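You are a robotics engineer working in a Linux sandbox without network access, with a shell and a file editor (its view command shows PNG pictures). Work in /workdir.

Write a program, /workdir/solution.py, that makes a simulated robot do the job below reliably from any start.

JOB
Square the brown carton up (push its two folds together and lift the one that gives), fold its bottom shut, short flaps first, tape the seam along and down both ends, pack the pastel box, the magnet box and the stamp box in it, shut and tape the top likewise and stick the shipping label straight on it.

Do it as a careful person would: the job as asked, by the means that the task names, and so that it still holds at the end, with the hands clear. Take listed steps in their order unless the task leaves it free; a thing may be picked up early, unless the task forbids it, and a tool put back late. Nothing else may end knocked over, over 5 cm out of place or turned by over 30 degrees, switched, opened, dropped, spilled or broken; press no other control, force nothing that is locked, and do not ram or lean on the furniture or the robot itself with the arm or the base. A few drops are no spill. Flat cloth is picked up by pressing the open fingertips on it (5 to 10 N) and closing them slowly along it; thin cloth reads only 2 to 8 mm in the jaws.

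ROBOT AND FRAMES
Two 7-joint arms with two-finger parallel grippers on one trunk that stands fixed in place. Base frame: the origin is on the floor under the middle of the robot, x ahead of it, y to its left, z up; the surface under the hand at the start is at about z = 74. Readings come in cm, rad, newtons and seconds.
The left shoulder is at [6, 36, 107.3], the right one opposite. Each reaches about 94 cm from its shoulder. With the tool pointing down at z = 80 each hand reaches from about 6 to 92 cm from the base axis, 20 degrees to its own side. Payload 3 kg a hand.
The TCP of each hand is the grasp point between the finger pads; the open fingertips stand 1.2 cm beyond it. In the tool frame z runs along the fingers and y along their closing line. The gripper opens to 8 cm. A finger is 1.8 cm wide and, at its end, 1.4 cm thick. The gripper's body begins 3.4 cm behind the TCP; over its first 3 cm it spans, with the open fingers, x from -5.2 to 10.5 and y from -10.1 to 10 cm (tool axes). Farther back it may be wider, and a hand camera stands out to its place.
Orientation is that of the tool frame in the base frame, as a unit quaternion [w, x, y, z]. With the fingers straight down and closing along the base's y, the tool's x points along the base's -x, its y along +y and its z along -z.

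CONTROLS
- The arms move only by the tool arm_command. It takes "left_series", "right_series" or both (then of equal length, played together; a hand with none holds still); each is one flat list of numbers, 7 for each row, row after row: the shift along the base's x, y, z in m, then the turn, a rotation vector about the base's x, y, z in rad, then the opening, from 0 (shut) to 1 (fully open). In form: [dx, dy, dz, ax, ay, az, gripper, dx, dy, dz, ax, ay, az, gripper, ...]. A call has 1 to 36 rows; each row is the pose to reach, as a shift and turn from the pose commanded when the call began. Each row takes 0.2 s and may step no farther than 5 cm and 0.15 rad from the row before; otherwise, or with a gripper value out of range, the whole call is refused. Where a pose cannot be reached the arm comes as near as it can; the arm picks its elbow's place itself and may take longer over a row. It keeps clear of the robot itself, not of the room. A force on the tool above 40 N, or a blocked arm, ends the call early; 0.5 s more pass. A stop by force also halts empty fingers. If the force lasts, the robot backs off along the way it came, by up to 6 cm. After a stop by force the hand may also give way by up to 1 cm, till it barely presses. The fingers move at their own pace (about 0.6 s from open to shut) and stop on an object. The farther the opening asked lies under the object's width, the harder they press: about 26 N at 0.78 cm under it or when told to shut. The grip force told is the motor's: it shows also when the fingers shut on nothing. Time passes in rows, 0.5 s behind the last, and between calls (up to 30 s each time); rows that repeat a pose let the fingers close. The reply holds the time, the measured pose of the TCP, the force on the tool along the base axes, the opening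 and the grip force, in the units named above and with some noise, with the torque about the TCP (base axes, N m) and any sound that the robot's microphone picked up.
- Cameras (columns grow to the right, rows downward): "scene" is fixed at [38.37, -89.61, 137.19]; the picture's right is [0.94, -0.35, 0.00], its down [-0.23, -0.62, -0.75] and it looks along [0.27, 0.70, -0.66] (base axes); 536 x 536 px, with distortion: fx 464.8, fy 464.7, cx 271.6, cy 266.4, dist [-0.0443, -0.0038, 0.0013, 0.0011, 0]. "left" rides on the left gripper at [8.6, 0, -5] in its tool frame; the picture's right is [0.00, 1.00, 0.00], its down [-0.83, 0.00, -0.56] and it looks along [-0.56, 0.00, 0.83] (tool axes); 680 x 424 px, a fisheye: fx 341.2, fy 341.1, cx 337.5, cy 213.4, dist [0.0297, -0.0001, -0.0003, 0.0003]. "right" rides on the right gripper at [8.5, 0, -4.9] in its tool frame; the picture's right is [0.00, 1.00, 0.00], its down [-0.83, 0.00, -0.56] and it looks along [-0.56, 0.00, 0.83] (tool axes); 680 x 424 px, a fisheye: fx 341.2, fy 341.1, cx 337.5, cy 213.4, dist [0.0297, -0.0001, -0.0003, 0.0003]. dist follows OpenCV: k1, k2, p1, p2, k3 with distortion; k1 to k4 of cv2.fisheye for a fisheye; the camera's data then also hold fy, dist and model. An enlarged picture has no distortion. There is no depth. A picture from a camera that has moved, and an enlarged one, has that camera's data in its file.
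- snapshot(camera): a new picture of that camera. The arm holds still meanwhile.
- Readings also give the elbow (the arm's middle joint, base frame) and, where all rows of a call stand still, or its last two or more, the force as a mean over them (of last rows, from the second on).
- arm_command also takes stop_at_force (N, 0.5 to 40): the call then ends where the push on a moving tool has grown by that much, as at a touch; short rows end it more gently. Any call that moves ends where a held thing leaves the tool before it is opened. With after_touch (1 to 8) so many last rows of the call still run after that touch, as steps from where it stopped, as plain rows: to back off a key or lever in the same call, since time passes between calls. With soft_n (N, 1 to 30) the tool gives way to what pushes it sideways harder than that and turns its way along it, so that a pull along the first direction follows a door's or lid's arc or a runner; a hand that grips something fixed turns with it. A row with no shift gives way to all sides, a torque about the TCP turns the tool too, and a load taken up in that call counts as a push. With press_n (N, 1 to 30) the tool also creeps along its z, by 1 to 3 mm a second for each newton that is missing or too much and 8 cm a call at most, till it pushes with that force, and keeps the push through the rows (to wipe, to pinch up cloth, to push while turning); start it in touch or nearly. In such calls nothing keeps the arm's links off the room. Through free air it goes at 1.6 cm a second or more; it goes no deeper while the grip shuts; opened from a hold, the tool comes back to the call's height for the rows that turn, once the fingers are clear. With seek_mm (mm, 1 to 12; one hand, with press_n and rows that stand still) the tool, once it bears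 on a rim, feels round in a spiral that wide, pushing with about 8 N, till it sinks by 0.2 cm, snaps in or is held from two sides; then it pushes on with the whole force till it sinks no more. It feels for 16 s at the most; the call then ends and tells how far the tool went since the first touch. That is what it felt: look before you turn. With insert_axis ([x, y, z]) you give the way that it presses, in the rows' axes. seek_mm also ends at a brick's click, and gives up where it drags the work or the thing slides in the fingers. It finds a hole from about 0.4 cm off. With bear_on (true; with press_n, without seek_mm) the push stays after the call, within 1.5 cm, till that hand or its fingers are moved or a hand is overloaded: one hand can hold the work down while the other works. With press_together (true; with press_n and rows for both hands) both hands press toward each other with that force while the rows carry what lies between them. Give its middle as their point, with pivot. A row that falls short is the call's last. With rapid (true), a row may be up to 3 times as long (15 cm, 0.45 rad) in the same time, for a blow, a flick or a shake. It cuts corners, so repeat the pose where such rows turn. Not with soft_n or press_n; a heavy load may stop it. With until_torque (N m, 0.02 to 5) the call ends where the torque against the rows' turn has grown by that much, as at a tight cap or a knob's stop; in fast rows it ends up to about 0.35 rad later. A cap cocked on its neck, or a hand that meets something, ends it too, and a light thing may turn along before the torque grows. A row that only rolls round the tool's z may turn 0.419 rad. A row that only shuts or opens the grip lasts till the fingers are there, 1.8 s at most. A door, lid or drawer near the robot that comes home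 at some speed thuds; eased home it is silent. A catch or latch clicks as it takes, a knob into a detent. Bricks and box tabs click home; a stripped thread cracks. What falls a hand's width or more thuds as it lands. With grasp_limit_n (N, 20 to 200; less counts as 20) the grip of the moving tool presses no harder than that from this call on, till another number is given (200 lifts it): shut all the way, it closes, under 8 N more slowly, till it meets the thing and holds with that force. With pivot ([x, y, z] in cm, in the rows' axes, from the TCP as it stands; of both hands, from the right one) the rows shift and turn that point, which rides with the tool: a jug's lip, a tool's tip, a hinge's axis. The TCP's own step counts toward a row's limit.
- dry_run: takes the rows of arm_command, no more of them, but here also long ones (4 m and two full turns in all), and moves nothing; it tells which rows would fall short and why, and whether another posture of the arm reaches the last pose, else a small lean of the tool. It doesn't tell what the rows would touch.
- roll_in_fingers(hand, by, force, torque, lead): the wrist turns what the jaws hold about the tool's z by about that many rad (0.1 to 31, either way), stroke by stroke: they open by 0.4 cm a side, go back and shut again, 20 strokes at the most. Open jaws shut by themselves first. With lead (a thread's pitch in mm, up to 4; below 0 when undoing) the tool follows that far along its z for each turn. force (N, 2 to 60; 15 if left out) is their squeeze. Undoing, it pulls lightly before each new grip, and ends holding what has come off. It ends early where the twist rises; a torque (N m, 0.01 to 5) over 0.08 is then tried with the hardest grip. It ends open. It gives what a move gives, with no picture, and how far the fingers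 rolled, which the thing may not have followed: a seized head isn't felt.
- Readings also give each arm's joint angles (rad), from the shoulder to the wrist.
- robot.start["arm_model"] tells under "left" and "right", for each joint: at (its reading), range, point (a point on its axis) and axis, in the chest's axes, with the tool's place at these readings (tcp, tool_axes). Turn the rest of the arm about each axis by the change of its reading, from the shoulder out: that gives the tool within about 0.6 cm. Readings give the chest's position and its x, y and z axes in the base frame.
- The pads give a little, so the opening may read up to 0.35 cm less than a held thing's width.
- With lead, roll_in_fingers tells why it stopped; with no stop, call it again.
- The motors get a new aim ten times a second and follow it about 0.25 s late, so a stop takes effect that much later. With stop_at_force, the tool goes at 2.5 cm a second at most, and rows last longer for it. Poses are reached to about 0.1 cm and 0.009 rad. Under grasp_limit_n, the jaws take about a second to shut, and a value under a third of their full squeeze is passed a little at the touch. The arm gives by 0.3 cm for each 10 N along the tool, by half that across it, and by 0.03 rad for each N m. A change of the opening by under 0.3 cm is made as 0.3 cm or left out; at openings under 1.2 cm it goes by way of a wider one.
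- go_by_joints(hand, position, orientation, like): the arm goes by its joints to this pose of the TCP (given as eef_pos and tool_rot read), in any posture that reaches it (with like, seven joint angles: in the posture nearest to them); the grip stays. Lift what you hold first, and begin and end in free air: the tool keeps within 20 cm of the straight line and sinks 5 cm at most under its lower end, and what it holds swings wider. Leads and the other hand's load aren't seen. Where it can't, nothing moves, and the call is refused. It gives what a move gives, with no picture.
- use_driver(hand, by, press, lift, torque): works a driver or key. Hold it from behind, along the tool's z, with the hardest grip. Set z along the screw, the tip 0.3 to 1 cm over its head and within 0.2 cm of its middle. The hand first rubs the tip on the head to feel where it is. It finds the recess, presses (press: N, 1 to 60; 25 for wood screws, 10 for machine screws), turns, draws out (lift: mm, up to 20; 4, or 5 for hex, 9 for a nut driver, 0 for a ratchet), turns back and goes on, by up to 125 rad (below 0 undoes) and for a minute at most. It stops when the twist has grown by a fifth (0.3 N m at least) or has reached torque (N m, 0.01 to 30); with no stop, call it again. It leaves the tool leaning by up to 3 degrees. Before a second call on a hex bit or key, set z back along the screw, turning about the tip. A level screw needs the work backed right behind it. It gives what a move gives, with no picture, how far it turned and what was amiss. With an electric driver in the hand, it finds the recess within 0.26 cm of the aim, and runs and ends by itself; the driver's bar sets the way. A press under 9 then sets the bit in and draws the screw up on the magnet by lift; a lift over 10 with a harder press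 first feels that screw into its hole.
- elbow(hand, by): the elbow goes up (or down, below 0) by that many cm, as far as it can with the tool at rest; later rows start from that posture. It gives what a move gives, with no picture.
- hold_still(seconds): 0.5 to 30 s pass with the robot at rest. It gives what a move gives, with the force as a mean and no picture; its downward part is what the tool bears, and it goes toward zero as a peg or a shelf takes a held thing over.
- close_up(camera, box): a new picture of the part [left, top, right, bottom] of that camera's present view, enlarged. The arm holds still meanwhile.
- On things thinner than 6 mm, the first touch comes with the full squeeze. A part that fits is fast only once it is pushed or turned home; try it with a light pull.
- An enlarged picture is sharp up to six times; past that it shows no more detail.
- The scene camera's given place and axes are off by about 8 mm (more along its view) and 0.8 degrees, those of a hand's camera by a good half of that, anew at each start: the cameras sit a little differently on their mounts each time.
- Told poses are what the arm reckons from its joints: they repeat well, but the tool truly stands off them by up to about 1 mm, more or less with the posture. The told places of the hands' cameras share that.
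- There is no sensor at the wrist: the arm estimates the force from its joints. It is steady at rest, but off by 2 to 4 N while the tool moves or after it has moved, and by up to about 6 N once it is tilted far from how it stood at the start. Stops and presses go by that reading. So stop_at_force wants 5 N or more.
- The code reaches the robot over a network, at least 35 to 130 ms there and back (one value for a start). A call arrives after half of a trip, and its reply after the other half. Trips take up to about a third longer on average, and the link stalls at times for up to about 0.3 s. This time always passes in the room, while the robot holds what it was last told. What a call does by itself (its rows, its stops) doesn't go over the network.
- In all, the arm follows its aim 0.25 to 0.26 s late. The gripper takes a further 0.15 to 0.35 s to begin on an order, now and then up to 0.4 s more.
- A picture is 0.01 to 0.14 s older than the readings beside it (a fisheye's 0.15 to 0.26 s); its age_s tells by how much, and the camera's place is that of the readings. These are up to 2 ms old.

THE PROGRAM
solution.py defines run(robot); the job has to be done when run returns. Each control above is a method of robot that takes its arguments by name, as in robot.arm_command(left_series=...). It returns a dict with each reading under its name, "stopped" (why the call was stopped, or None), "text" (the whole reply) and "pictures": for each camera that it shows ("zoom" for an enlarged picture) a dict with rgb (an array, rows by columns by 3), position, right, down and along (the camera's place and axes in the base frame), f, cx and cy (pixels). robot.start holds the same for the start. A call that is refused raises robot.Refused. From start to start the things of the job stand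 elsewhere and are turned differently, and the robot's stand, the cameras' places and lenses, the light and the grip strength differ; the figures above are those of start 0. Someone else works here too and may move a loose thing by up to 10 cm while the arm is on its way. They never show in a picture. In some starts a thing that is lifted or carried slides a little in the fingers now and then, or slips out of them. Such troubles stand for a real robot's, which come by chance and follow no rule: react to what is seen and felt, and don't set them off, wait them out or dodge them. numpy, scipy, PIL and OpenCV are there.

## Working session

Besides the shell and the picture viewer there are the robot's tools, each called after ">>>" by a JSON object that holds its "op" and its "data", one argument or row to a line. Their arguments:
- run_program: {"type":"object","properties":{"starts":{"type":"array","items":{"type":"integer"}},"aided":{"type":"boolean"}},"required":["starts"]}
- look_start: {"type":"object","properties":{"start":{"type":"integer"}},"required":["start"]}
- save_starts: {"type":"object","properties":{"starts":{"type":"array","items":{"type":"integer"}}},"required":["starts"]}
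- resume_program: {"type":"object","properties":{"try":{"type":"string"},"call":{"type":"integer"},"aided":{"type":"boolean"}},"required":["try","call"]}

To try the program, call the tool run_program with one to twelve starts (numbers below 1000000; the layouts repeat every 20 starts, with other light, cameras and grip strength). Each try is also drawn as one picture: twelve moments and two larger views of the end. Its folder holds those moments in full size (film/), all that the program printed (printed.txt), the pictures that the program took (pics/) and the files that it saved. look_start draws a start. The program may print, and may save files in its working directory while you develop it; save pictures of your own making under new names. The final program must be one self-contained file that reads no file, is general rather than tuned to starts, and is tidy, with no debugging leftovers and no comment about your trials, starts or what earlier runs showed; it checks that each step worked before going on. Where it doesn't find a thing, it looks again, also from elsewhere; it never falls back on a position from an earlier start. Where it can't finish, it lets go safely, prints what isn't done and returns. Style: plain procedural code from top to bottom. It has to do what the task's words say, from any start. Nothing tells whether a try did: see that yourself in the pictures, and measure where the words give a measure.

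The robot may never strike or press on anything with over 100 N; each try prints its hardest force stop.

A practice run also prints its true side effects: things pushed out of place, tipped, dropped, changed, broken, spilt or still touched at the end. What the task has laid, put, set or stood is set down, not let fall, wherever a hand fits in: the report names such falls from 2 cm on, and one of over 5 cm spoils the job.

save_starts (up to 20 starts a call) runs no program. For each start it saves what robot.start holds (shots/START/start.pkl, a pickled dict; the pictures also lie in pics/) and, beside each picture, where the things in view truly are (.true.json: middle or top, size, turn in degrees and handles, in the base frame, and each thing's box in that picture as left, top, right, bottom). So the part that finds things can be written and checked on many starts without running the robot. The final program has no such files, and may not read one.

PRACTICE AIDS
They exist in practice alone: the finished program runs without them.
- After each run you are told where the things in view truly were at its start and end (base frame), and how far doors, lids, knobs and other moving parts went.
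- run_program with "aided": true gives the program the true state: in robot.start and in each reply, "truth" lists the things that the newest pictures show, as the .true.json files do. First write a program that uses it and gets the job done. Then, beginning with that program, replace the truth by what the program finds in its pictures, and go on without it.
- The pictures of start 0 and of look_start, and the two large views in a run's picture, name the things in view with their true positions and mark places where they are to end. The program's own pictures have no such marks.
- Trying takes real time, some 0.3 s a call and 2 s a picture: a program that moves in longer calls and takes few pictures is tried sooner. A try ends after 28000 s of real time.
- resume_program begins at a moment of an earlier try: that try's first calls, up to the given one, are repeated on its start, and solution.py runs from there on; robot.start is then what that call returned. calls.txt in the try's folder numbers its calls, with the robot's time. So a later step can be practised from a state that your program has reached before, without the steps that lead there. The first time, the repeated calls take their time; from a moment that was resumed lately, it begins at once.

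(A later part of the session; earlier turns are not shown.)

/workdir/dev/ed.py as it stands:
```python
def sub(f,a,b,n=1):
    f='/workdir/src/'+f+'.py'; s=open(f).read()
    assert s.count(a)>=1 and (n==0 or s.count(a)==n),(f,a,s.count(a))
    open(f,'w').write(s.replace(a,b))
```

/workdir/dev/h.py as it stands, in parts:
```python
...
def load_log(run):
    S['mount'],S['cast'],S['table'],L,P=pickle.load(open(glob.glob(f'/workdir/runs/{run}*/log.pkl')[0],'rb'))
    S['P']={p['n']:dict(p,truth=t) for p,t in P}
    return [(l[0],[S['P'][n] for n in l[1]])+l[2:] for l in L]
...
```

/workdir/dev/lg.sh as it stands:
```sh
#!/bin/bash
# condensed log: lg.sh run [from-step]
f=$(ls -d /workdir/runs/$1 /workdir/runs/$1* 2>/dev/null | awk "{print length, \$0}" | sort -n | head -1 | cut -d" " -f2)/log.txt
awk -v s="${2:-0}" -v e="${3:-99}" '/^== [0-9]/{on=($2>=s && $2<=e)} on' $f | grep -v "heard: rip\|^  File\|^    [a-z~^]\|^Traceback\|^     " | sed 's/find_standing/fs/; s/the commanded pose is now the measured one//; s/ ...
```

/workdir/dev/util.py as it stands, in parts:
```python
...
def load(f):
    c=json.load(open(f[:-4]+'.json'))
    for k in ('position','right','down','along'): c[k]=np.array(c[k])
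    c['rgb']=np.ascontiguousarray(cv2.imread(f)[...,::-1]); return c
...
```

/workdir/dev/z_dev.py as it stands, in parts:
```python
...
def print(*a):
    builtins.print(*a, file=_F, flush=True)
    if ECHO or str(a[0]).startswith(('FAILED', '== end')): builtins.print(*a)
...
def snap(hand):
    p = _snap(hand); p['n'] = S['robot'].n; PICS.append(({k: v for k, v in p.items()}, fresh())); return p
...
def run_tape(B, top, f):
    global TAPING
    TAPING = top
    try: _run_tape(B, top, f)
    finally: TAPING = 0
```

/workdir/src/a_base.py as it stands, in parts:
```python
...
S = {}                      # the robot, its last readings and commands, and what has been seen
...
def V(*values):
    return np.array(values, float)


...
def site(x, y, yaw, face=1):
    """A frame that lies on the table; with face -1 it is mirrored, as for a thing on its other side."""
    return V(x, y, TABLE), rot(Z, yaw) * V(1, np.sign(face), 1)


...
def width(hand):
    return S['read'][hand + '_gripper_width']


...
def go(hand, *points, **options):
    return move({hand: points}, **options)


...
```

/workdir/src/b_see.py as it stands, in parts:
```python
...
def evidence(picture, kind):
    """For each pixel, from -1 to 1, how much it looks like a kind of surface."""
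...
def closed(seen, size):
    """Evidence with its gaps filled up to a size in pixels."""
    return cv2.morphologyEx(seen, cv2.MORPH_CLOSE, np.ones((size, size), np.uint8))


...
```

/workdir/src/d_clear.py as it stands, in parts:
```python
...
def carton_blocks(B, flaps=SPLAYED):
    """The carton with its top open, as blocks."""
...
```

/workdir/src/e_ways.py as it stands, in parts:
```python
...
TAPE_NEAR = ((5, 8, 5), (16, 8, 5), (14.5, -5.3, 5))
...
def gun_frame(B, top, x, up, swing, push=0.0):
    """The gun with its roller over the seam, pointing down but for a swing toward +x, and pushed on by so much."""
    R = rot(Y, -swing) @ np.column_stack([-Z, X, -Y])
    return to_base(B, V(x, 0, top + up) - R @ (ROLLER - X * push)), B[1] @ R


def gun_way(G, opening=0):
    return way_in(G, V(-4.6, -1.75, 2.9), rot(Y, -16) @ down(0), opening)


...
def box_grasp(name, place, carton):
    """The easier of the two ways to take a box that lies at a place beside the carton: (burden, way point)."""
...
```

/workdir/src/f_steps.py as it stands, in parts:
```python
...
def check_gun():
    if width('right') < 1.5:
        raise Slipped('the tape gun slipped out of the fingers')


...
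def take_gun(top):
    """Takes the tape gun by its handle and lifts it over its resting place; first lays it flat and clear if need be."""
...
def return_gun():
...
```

View /workdir/pics/m.png

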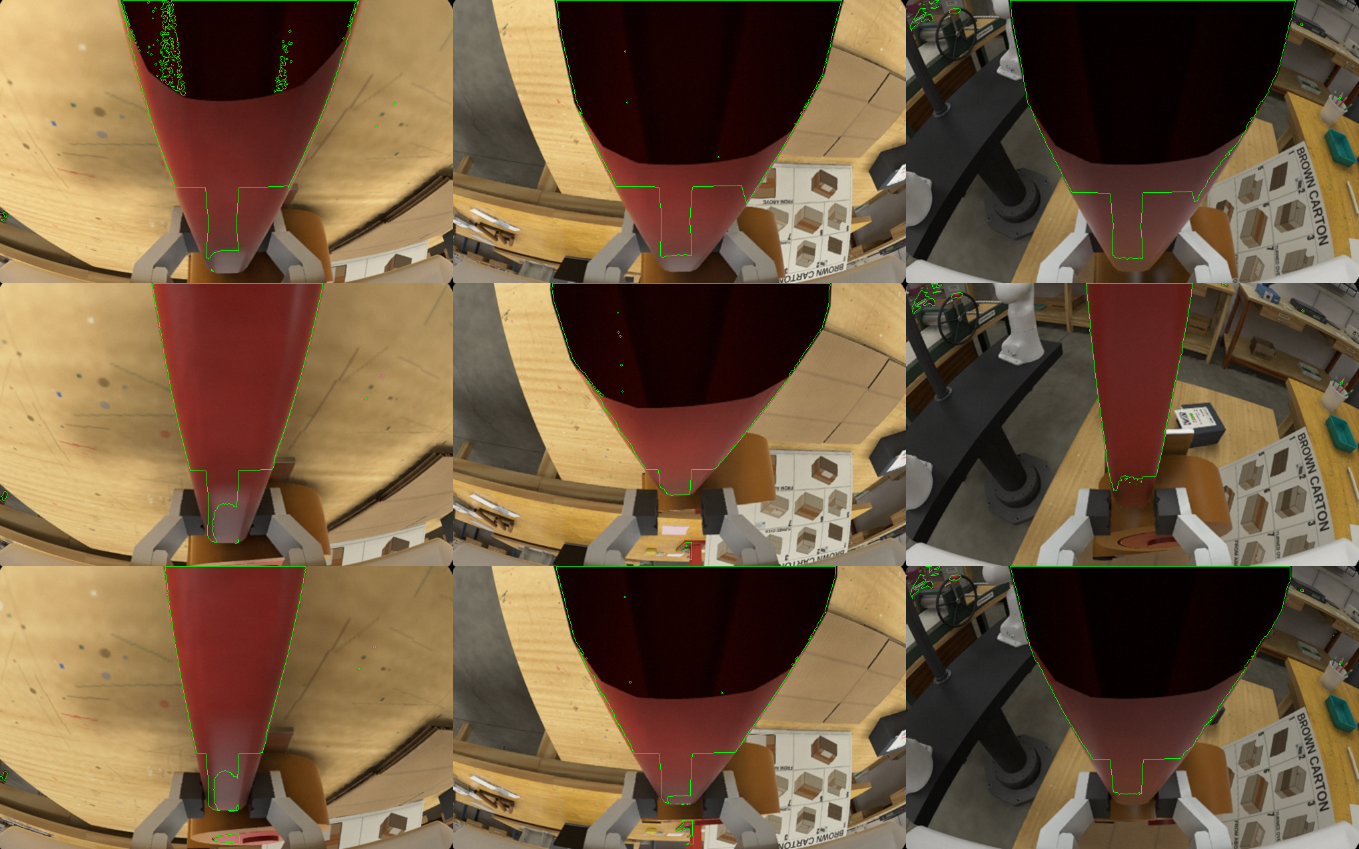

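```bash
cd /workdir/dev; cat > e4.py <<'E'
from ed import sub
sub('c_find','''def find_box(pictures''','''def handle_width(picture):
    """How wide, in pixels, the held gun's handle is near the fingers. It narrows as the gun slides out of them."""
    rows = np.arange(212, 272)
    widths = (closed(evidence(picture, 'red'), 31)[rows, 140:540] > 0).sum(1)
    return np.polyval(np.polyfit(rows, widths, 1), 350)


def find_box(pictures''')
sub('f_steps','''            if abs(width('right') - 2.15) < 0.4:
''','''            if abs(width('right') - 2.15) < 0.4:
                S['handle'] = handle_width(snap('right'))
''')
sub('f_steps','''def roll(B, top''','''def raise_gun(B, top):
    """Takes the tape gun and turns it upright beside the carton; takes it anew if it has slid in the fingers."""
    p, R, _ = gun_way(gun_frame(B, top, *TAPE_NEAR[0]))
    for last_try in (False, False, False, True):
        take_gun(top)
        go('right', (p - B[1][:, 1] * 12, R), step=2.5, turn=6)
        check_gun()
        if last_try or handle_width(snap('right')) > 0.68 * S['handle']:
            return
        return_gun()


def roll(B, top''')
sub('f_steps','''    first = gun_way(gun_frame(B, top, *TAPE_NEAR[0]))
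    go('right', (first[0] - B[1][:, 1] * 12, first[1]), step=2.5, turn=6)
    free =''','''    free =''')
sub('f_steps','''            take_gun(top)
            run_tape(B''','''            raise_gun(B, top)
            run_tape(B''')
E
python3 e4.py; echo "_wrap('handle_width', lambda r, *a: '%.0f' % r)" >> z_dev.py; cat > t3.py <<'E'
from h import *
L=load_log('098_start313')
S['cast']=pickle.load(open('/workdir/runs/097_start313/state2.pkl','rb'))['cast']
print([(n,round(handle_width(S['P'][n]))) for n in [34,38,41,54,58,61,74,78,81,124,128,131]])
E
python3 t3.py; W=200 ./lg.sh 097_start319 7 8 | grep -v "MOVED [pm]\|NOT F" | cut -c1-170 | head -50
```

```text
[(34, 112), (38, 128), (41, 108), (54, 107), (58, 131), (61, 114), (74, 81), (78, 0), (81, 53), (124, 69), (128, 63), (131, 57)]
== 7 open_top at call 315 t=523
  #315 best_slide: [61,-25,56]
   #325 arm_co L[51,-18.1,107.3]F[1,0,0]w8.0R[68.8,-31.7,108.9]F[-2,-1,-1]w8 left hand OOR: row 4 (row 4: joint 5, 6 at its end ; short by 1.7 cm and 0 rad)
  #333 fs: [60.9,-24.8,56.4][90,2,1,-1,2] fill 0.98 err [-0.1,-0,0.4] b:?,?,92,93 t:1,1,0,-0 th88,
  #341 find_box: magnet [53.2,-1.9,16.5] err [-0.1,-0.1,-0.5] z75.6 tilt0
  #356 find_box: stamp  [79.8,-11.6,124] err [-0.2,-0.1,0] z75.8 tilt0
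   #357 REFUSED go_by_joints it found no way there; nothing moved
   #357 REFUSED go_by_joints it found no way there; nothing moved
   #364 MOVED stamp box [80,-11.5,75.8]>[80.2,-21,75.8] yaw 124>125 tilt 0
  #380 find_box: stamp  [80.1,-21.1,123] err [-0.1,-0.1,-2] z75.8 tilt0
  #380 fs: [60.9,-24.8,56.4][90,0,2,-2,4] fill 0.98 err [-0.1,-0.1,0.4] b:?,?,92,93 t:1,1,0,-0 th88,
   #400 arm_co L[66.4,-16.2,100.1]F[0,0,-2]w8.0R[55.2,-33.4,102.1]F[0,0,-2]w8 left hand OOR: row 1 (row 1: the arm is stretched; short by 2.1 cm and 0 rad)
  #408 fs: [60.9,-24.9,54.9][90,-67,-65,-16,-10] fill 0.98 err [-0.2,0,1] b:?,?,92,92 t:-69,-68,-16,-16 th88,
== 8 pack at call 408 t=674
  #414 find_box: pastel [58,13.3,163.8] err [0,0,-0.2] z75.3 tilt0
  #420 fs: [60.9,-24.9,54.4][90,-68,-65,-15,-23] fill 0.98 err [-0.2,0,0.5] b:90,?,?,92 t:-69,-68,-16,-16 th88,
   #424 SLID pastel box [-0.2,-0,0.9]>[-0.5,0,1.9] yaw -35 tilt 0
  #433 find_box: pastel [61.1,-25,142] err [-0.1,0.2,-3] z75.7 tilt0
  #433 fs: [61,-24.9,54.8][90,-67,-65,-17,-9] fill 0.83 err [-0.1,0,0.9] b:?,?,92,92 t:-69,-68,-16,-16 th88,
  #433 shows_inside: True
  #439 find_box: magnet [54.3,3,16.2] err [0.1,0.1,-0.8] z75.6 tilt0
  #445 fs: [61,-24.9,54.3][90,-69,-65,-13,-23] fill 0.88 err [-0.1,0,0.4] b:90,90,?,92 t:-69,-68,-16,-16 th88,
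  #460 find_box: magnet [61.5,-25.1,143.5] err [0.2,0.1,-1.5] z78.6 tilt0
  #460 fs: [61,-24.9,54.8][90,-67,-64,-17,-11] fill 0.80 err [-0.1,0,0.9] b:?,?,92,92 t:-69,-68,-16,-16 th88,
  #460 shows_inside: True
   #467 arm_co R[77.2,-7.1,82.6]F[-1,-1,0]w1.6 right hand OOR: row 2 (row 2: the arm would meet the other arm; short by 2 cm and 0 rad)
   #468 arm_co R[77.2,-7.1,82.6]F[-1,-1,0]w1.6 right hand OOR: row 1 (row 1: the arm would meet the other arm; short by 4 cm and 0 rad)
  #496 find_box: stamp  [80.1,-21.1,-57] err [-0.1,-0.1,-2] z75.8 tilt0
   #503 MOVED stamp box [80.2,-21,75.8]>[79.6,-17.4,75.8] yaw 125>124 tilt 0
   #503 arm_co R[78.6,-14.7,78.8]F[-1,0,3]w1.6 stopped in row 9 (right hand): the force on the tool passed its limit at 40 N 
  #532 find_box: stamp  [79.6,-17.4,123] err [-0.1,-0,-1] z75.8 tilt0
   #539 MOVED stamp box [79.6,-17.4,75.8]>[78.2,-9.7,75.8] yaw 124>125 tilt 0
  #548 find_box: stamp  [78,-9.8,122.5] err [-0.1,-0.2,-2.5] z75.8 tilt0
   #549 REFUSED go_by_joints it found no way there; nothing moved
   #549 REFUSED go_by_joints it found no way there; nothing moved
   #558 MOVED stamp box [78.2,-9.7,75.8]>[77.4,-6.9,75.8] yaw 125>125 tilt 0
  #568 find_box: stamp  [77.2,-7,124] err [-0.1,-0.1,-1] z75.8 tilt0
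  #575 find_box: stamp  [77.3,-6.9,125] err [0,-0,0] z75.8 tilt0
  #581 fs: [55.2,-26.9,99.8][90,-72,-64,-12,-19] fill 0.87 err [-0.3,0.2,0.1] b:?,90,?,92 t:?,-68,-16,-11 th88,
  #595 find_box: stamp  [56,-25,19.2] err [0.4,1.8,9.2] z82 tilt0
  #595 fs: [55.3,-27,100.1][90,-69,-68,-12,-11] fill 0.77 err [-0.2,0.1,0.3] b:?,?,91,92 t:-69,-68,-16,-11 th88,
  #595 shows_inside: True
```

```bash
cd /workdir/dev; cat > t2.py <<'E'
from h import *
np.set_printoptions(precision=1,suppress=True,linewidth=190)
st=pickle.load(open('/workdir/runs/097_start319/states.pkl','rb'))
S.update(pickle.loads(st[356]))
B=site(*S['carton']); name='stamp box'; place=S['boxes'][name][0]
print(S['carton'],place,S['caution'],S['label'],S['card'],S['boxes'])
carton=carton_blocks(B)
for yaw in (124,60,10):
  print('yaw',yaw)
  for x in (84,80,76,72,68):
    print(x,np.array([min(99,box_grasp(name,V(x,y,yaw),carton)[0]) for y in range(6,-34,-3)]))
print(np.arange(6,-34,-3))
E
python3 t2.py; sed -n '/^def draw_box_clear/,/^def look_for_box/p' ../src/f_steps.py | head -3; for r in ../runs/09[157]*; do echo -n "${r:8}: "; grep -c "MOVED [pms].*75\.[368\]]*>\[.*75\.[368]\]" $r/log.txt | tr '\n' ' '; done
```

```text
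[ 60.9 -24.8  56.4] [ 79.8 -11.6 124. ] 1.7 [77.3  8.8 -7.1] [ 90.2 -24.    0.8] {'pastel box': (array([ 58. ,  13.3, -15.8]), array([11. ,  4.8,  2.6])), 'magnet box': (array([54. ,  3. , 16.5]), array([8.2, 5. , 3.2])), 'stamp box': (array([ 79.8, -11.6, 124. ]), array([6.6, 4.6, 3.6]))}
yaw 124
84 [41.1 99.  99.  99.  99.  99.  99.  99.  99.  99.  99.  99.  99.  99. ]
80 [55.8 48.6 33.8 11.9 99.  99.  99.  99.  99.  99.  99.  99.  99.  99. ]
76 [58.7 57.7 27.4 10.8  2.5 12.8 88.8 99.  99.  99.  99.  99.  99.  99. ]
72 [47.  50.8 18.5 12.7  9.5 35.6 64.6 99.  99.  99.  99.  99.  99.  99. ]
68 [25.9 24.6 17.2 12.2 23.6 63.6 96.6 99.  99.  99.  99.  99.  99.  99. ]
yaw 60
84 [99 99 99 99 99 99 99 99 99 99 99 99 99 99]
80 [50.4 99.  99.  99.  99.  99.  99.  99.  99.  99.  99.  99.  99.  99. ]
76 [42.  27.   9.2 50.9 99.  99.  99.  99.  99.  99.  99.  99.  99.  99. ]
72 [33.4  8.6  1.8  1.4  4.4 24.2 99.  99.  99.  99.  99.  99.  99.  99. ]
68 [ 9.7  0.7  0.   3.3 23.7 20.7 23.2 71.7 99.  99.  99.  99.  99.  99. ]
yaw 10
84 [47.6 99.  99.  99.  99.  99.  99.  99.  99.  99.  99.  99.  99.  99. ]
80 [58.6 57.1 44.2 31.4 99.  99.  99.  99.  99.  99.  99.  99.  99.  99. ]
76 [39.4 42.5 39.9 21.1 17.3 33.  99.  99.  99.  99.  99.  99.  99.  99. ]
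72 [22.2 17.5  7.7  3.4 15.4 43.  85.1 99.  99.  99.  99.  99.  99.  99. ]
68 [ 2.6  1.3  0.4  0.4  8.5 79.7 99.  99.  99.  99.  99.  99.  99.  99. ]
[  6   3   0  -3  -6  -9 -12 -15 -18 -21 -24 -27 -30 -33]
def draw_box_clear(name, flaps):
    """Draws a box over the table if it is awkward to take where it lies; tells whether it did."""
    B, (start, size) = site(*S['carton']), S['boxes'][name]
091_start105: 0 091_start108: 1 091_start109: 1 091_start116: 0 091_start118: 0 091_start120: 2 091_start121: 2 091_start122: 2 091_start123: 4 091_start126: 0 091_start131: 0 091_start137: 4 095_start200: 5 095_start201: 1 095_start202: 3 095_start203: 3 095_start205: 0 095_start206: 3 095_start207: 3 095_start208: 2 095_start210: 3 095_start211: 0 095_start216: 1 095_start218: 0 097_start211: 0 097_start300: 1 097_start302: 4 097_start304: 0 097_start307: 1 097_start309: 3 097_start312: 1 097_start313: 0 097_start314: 2 097_start315: 5 097_start317: 5 097_start319: 7 
```

```bash
cd /workdir; grep -H "passed its limit" runs/08[5-9]*/log.txt runs/09[0-7]*/log.txt | sed 's/(the readings.*//; s/the force on the tool passed its limit//' | cut -c6-150 | grep -v "095_start211" | head -40; grep -h "MOVED [pms].*75\.[368]*\]>\[.*75\.[368]\]" runs/09[157]*/log.txt | sed 's/.*MOVED //' | awk '{print}' | sort | cut -c1-80 | awk '{split($0,a,/[][,>]/); d=sqrt((a[2]-a[7])^2+(a[3]-a[8])^2); printf "%s %.1f %s; ", substr($1,1,3), d, $(NF-2)}'
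```

```text
088_start109/log.txt:   #308 arm_co R[37.4,-30.5,99.9]F[4,0,-3]w2.2 stopped in row 8 (right hand):  at 46 N 
088_start111/log.txt:   #576 arm_co R[71.2,-7.6,111.7]F[2,0,1]w2.2 right hand OOR: row 1 (row 1: the arm is stretched; short by 0.6 cm and 0.0 ra
091_start109/log.txt:   #340 arm_co L[53.2,3.0,78.8]F[-1,0,2]w1.6 stopped in row 8 (left hand):  at 40 N 
091_start123/log.txt:   #351 arm_co R[71.9,-4.1,78.8]F[-4,-1,0]w1.6 stopped in row 3 (right hand):  at 40 N 
091_start137/log.txt:   #323 arm_co L[68.0,-3.0,78.8]F[-1,2,1]w1.6 stopped in row 2 (left hand):  at 40 N 
091_start137/log.txt:   #433 arm_co L[68.6,-3.3,78.8]F[-1,1,1]w1.6 stopped in row 3 (left hand):  at 40 N 
091_start137/log.txt:   #450 arm_co L[69.4,-3.7,78.8]F[-3,1,2]w1.6 stopped in row 4 (left hand):  at 40 N 
092_start137/log.txt:   #32 arm_co L[69.2,-3.8,78.8]F[-1,0,1]w1.7 stopped in row 5 (left hand):  at 40 N 
092_start137/log.txt:  ok False [69.2,-3.8,78.8] [-1.0,-0.2,1.3] 0]]|stops so far: 1, the hardest at 40 N|stopped in row 5 (left hand):  at 40 N 
092_start137/log.txt:   #42 arm_co L[71.6,-5.6,78.8]F[-1,1,3]w1.7 stopped in row 8 (left hand):  at 40 N 
092_start137/log.txt:  ok False [71.6,-5.6,78.8] [-1.0,0.8,2.9] 0]]|stops so far: 2, the hardest at 40 N|stopped in row 8 (left hand):  at 40 N 
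097_start309/log.txt:   #349 arm_co L[52.6,5.3,78.9]F[-1,2,3]w1.6 stopped in row 4 (left hand):  at 40 N 
097_start309/log.txt:   #445 arm_co L[52.5,5.6,78.5]F[1,1,0]w6.6 stopped in row 1 (left hand):  at 40 N 
097_start319/log.txt:   #503 arm_co R[78.6,-14.7,78.8]F[-1,0,3]w1.6 stopped in row 9 (right hand):  at 40 N 
mag 4.7 17>17; mag 15.3 116>91; mag 2.0 3>3; mag 1.9 3>3; mag 11.6 146>161; mag 3.9 146>146; mag 2.8 146>146; mag 1.9 179>179; mag 2.8 179>178; mag 4.9 -27>-27; mag 6.1 -77>-63; mag 4.9 -77>-84; pas 4.0 -78>-78; pas 10.0 172>172; pas 0.9 22>12; pas 3.1 12>12; pas 8.8 16>22; pas 0.4 16>16; pas 7.5 127>127; pas 2.9 79>78; pas 2.9 79>79; pas 2.5 79>79; pas 1.8 70>67; pas 7.3 -90>-74; pas 1.8 10>-72; pas 1.0 -72>-90; pas 18.1 -178>-178; pas 7.4 -178>-178; pas 8.5 -178>-171; pas 10.3 -178>-178; pas 3.9 81>81; pas 3.1 81>82; pas 0.6 -90>-89; pas 8.8 -90>-90; pas 8.8 -90>-90; pas 0.4 -32>-33; pas 5.1 -12>-14; pas 3.8 -12>-12; pas 1.3 -12>-12; pas 2.8 -12>-12; sta 2.0 -24>-24; sta 3.9 -20>-20; sta 5.5 -83>-83; sta 0.5 -83>-83; sta 2.6 -83>-88; sta 1.2 36>32; sta 5.9 36>38; sta 3.8 38>38; sta 2.0 -47>-48; sta 0.8 -136>-142; sta 4.0 -118>-118; sta 3.2 -25>-39; sta 2.9 -48>-47; sta 2.0 31>35; sta 0.9 38>31; sta 0.5 -30>-31; sta 6.2 -30>-43; sta 0.8 -31>-31; sta 4.0 -47>-48; sta 0.4 145>144; sta 1.6 145>141; sta 1.9 144>134; sta 2.9 125>125; sta 7.8 124>125; sta 9.5 124>125; sta 3.6 125>124; sta 2.8 51>51; sta 3.8 51>51; sta 3.2 51>51; 
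```

```bash
cd /workdir; ls src dev runs | head -150; wc -l src/*.py; cat dev/final.sh dev/b.sh
```

```text
dev:
b.sh
c_find.bak
cal.pkl
e1.py
e10.py
e11.py
e12.py
e13.py
e14.py
e15.py
e16.py
e17.py
e18.py
e19.py
e2.py
e20.py
e21.py
e22.py
e23.py
e24.py
e25.py
e26.py
e27.py
e28.py
e29.py
e3.py
e30.py
e31.py
e32.py
e33.py
e34.py
e35.py
e4.py
e5.py
e6.py
e7.py
e8.py
e9.py
ed.py
f1.py
f10.py
f2.py
f3.py
f4.py
f5.py
f6.py
f7.py
f8.py
f9.py
fallback_081.py
final.sh
h.py
k1.py
k2.py
k3.py
k4.py
k5.py
k6.py
kin.py
lay.py
lay2.py
layouts.pkl
lg.sh
lib.py
mk.sh
mont.py
od.sh
ov.py
p1.py
s1.py
sites.pkl
sm.py
steps.py
t.py
t1.py
t2.py
t3.py
tl.sh
tp.py
util.py
v1.py
v2.py
v3.py
v4.py
v5.py
v6.py
v7.py
v8.py
v9.py
w1.py
w2.py
w3.py
w4.py
w5.py
x.py
z_dev.py

runs:
002_start0
003_start0
004_start0
005_start0
006_start0
006_start16
007_start12
008_start12
009_start12
010_start12
011_start12
012_start12
013_start12
014_start12
015_start12
016_start12
017_start12
018_start12
019_start12
020_start12
021_start12
022_start12
023_start12
024_start12
025_start12
026_start12
027_start12
028_start12
029_start12
030_start12
031_start12
032_start12
033_start12
034_start12
035_start12
036_start12
037_start12
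038_start12
039_start12
040_start12
041_start12
042_start12
043_start12
044_start12
045_start12
046_start12
047_start0
048_start22
048_start28
048_start31
048_start33
  286 src/a_base.py
  249 src/b_see.py
  221 src/c_find.py
   82 src/d_clear.py
  315 src/e_ways.py
  724 src/f_steps.py
   16 src/z_run.py
 1893 total
#!/bin/bash
cd /workdir; cat src/[a-z]_*.py > solution.py; python3 -m py_compile solution.py && python3 -m pyflakes solution.py 2>/dev/null | head; wc -l solution.py
#!/bin/bash
# usage: b.sh 'python body of run(robot)' [extra file]
cd /workdir; cat src/[a-y]_*.py dev/z_dev.py $2 > solution.py; printf 'def run(robot):\n    global VERBOSE, QUIET, ECHO\n    %s\n' "$1" >> solution.py; python3 -m py_compile solution.py && python3 -m pyflakes solution.py 2>/dev/null | head
```

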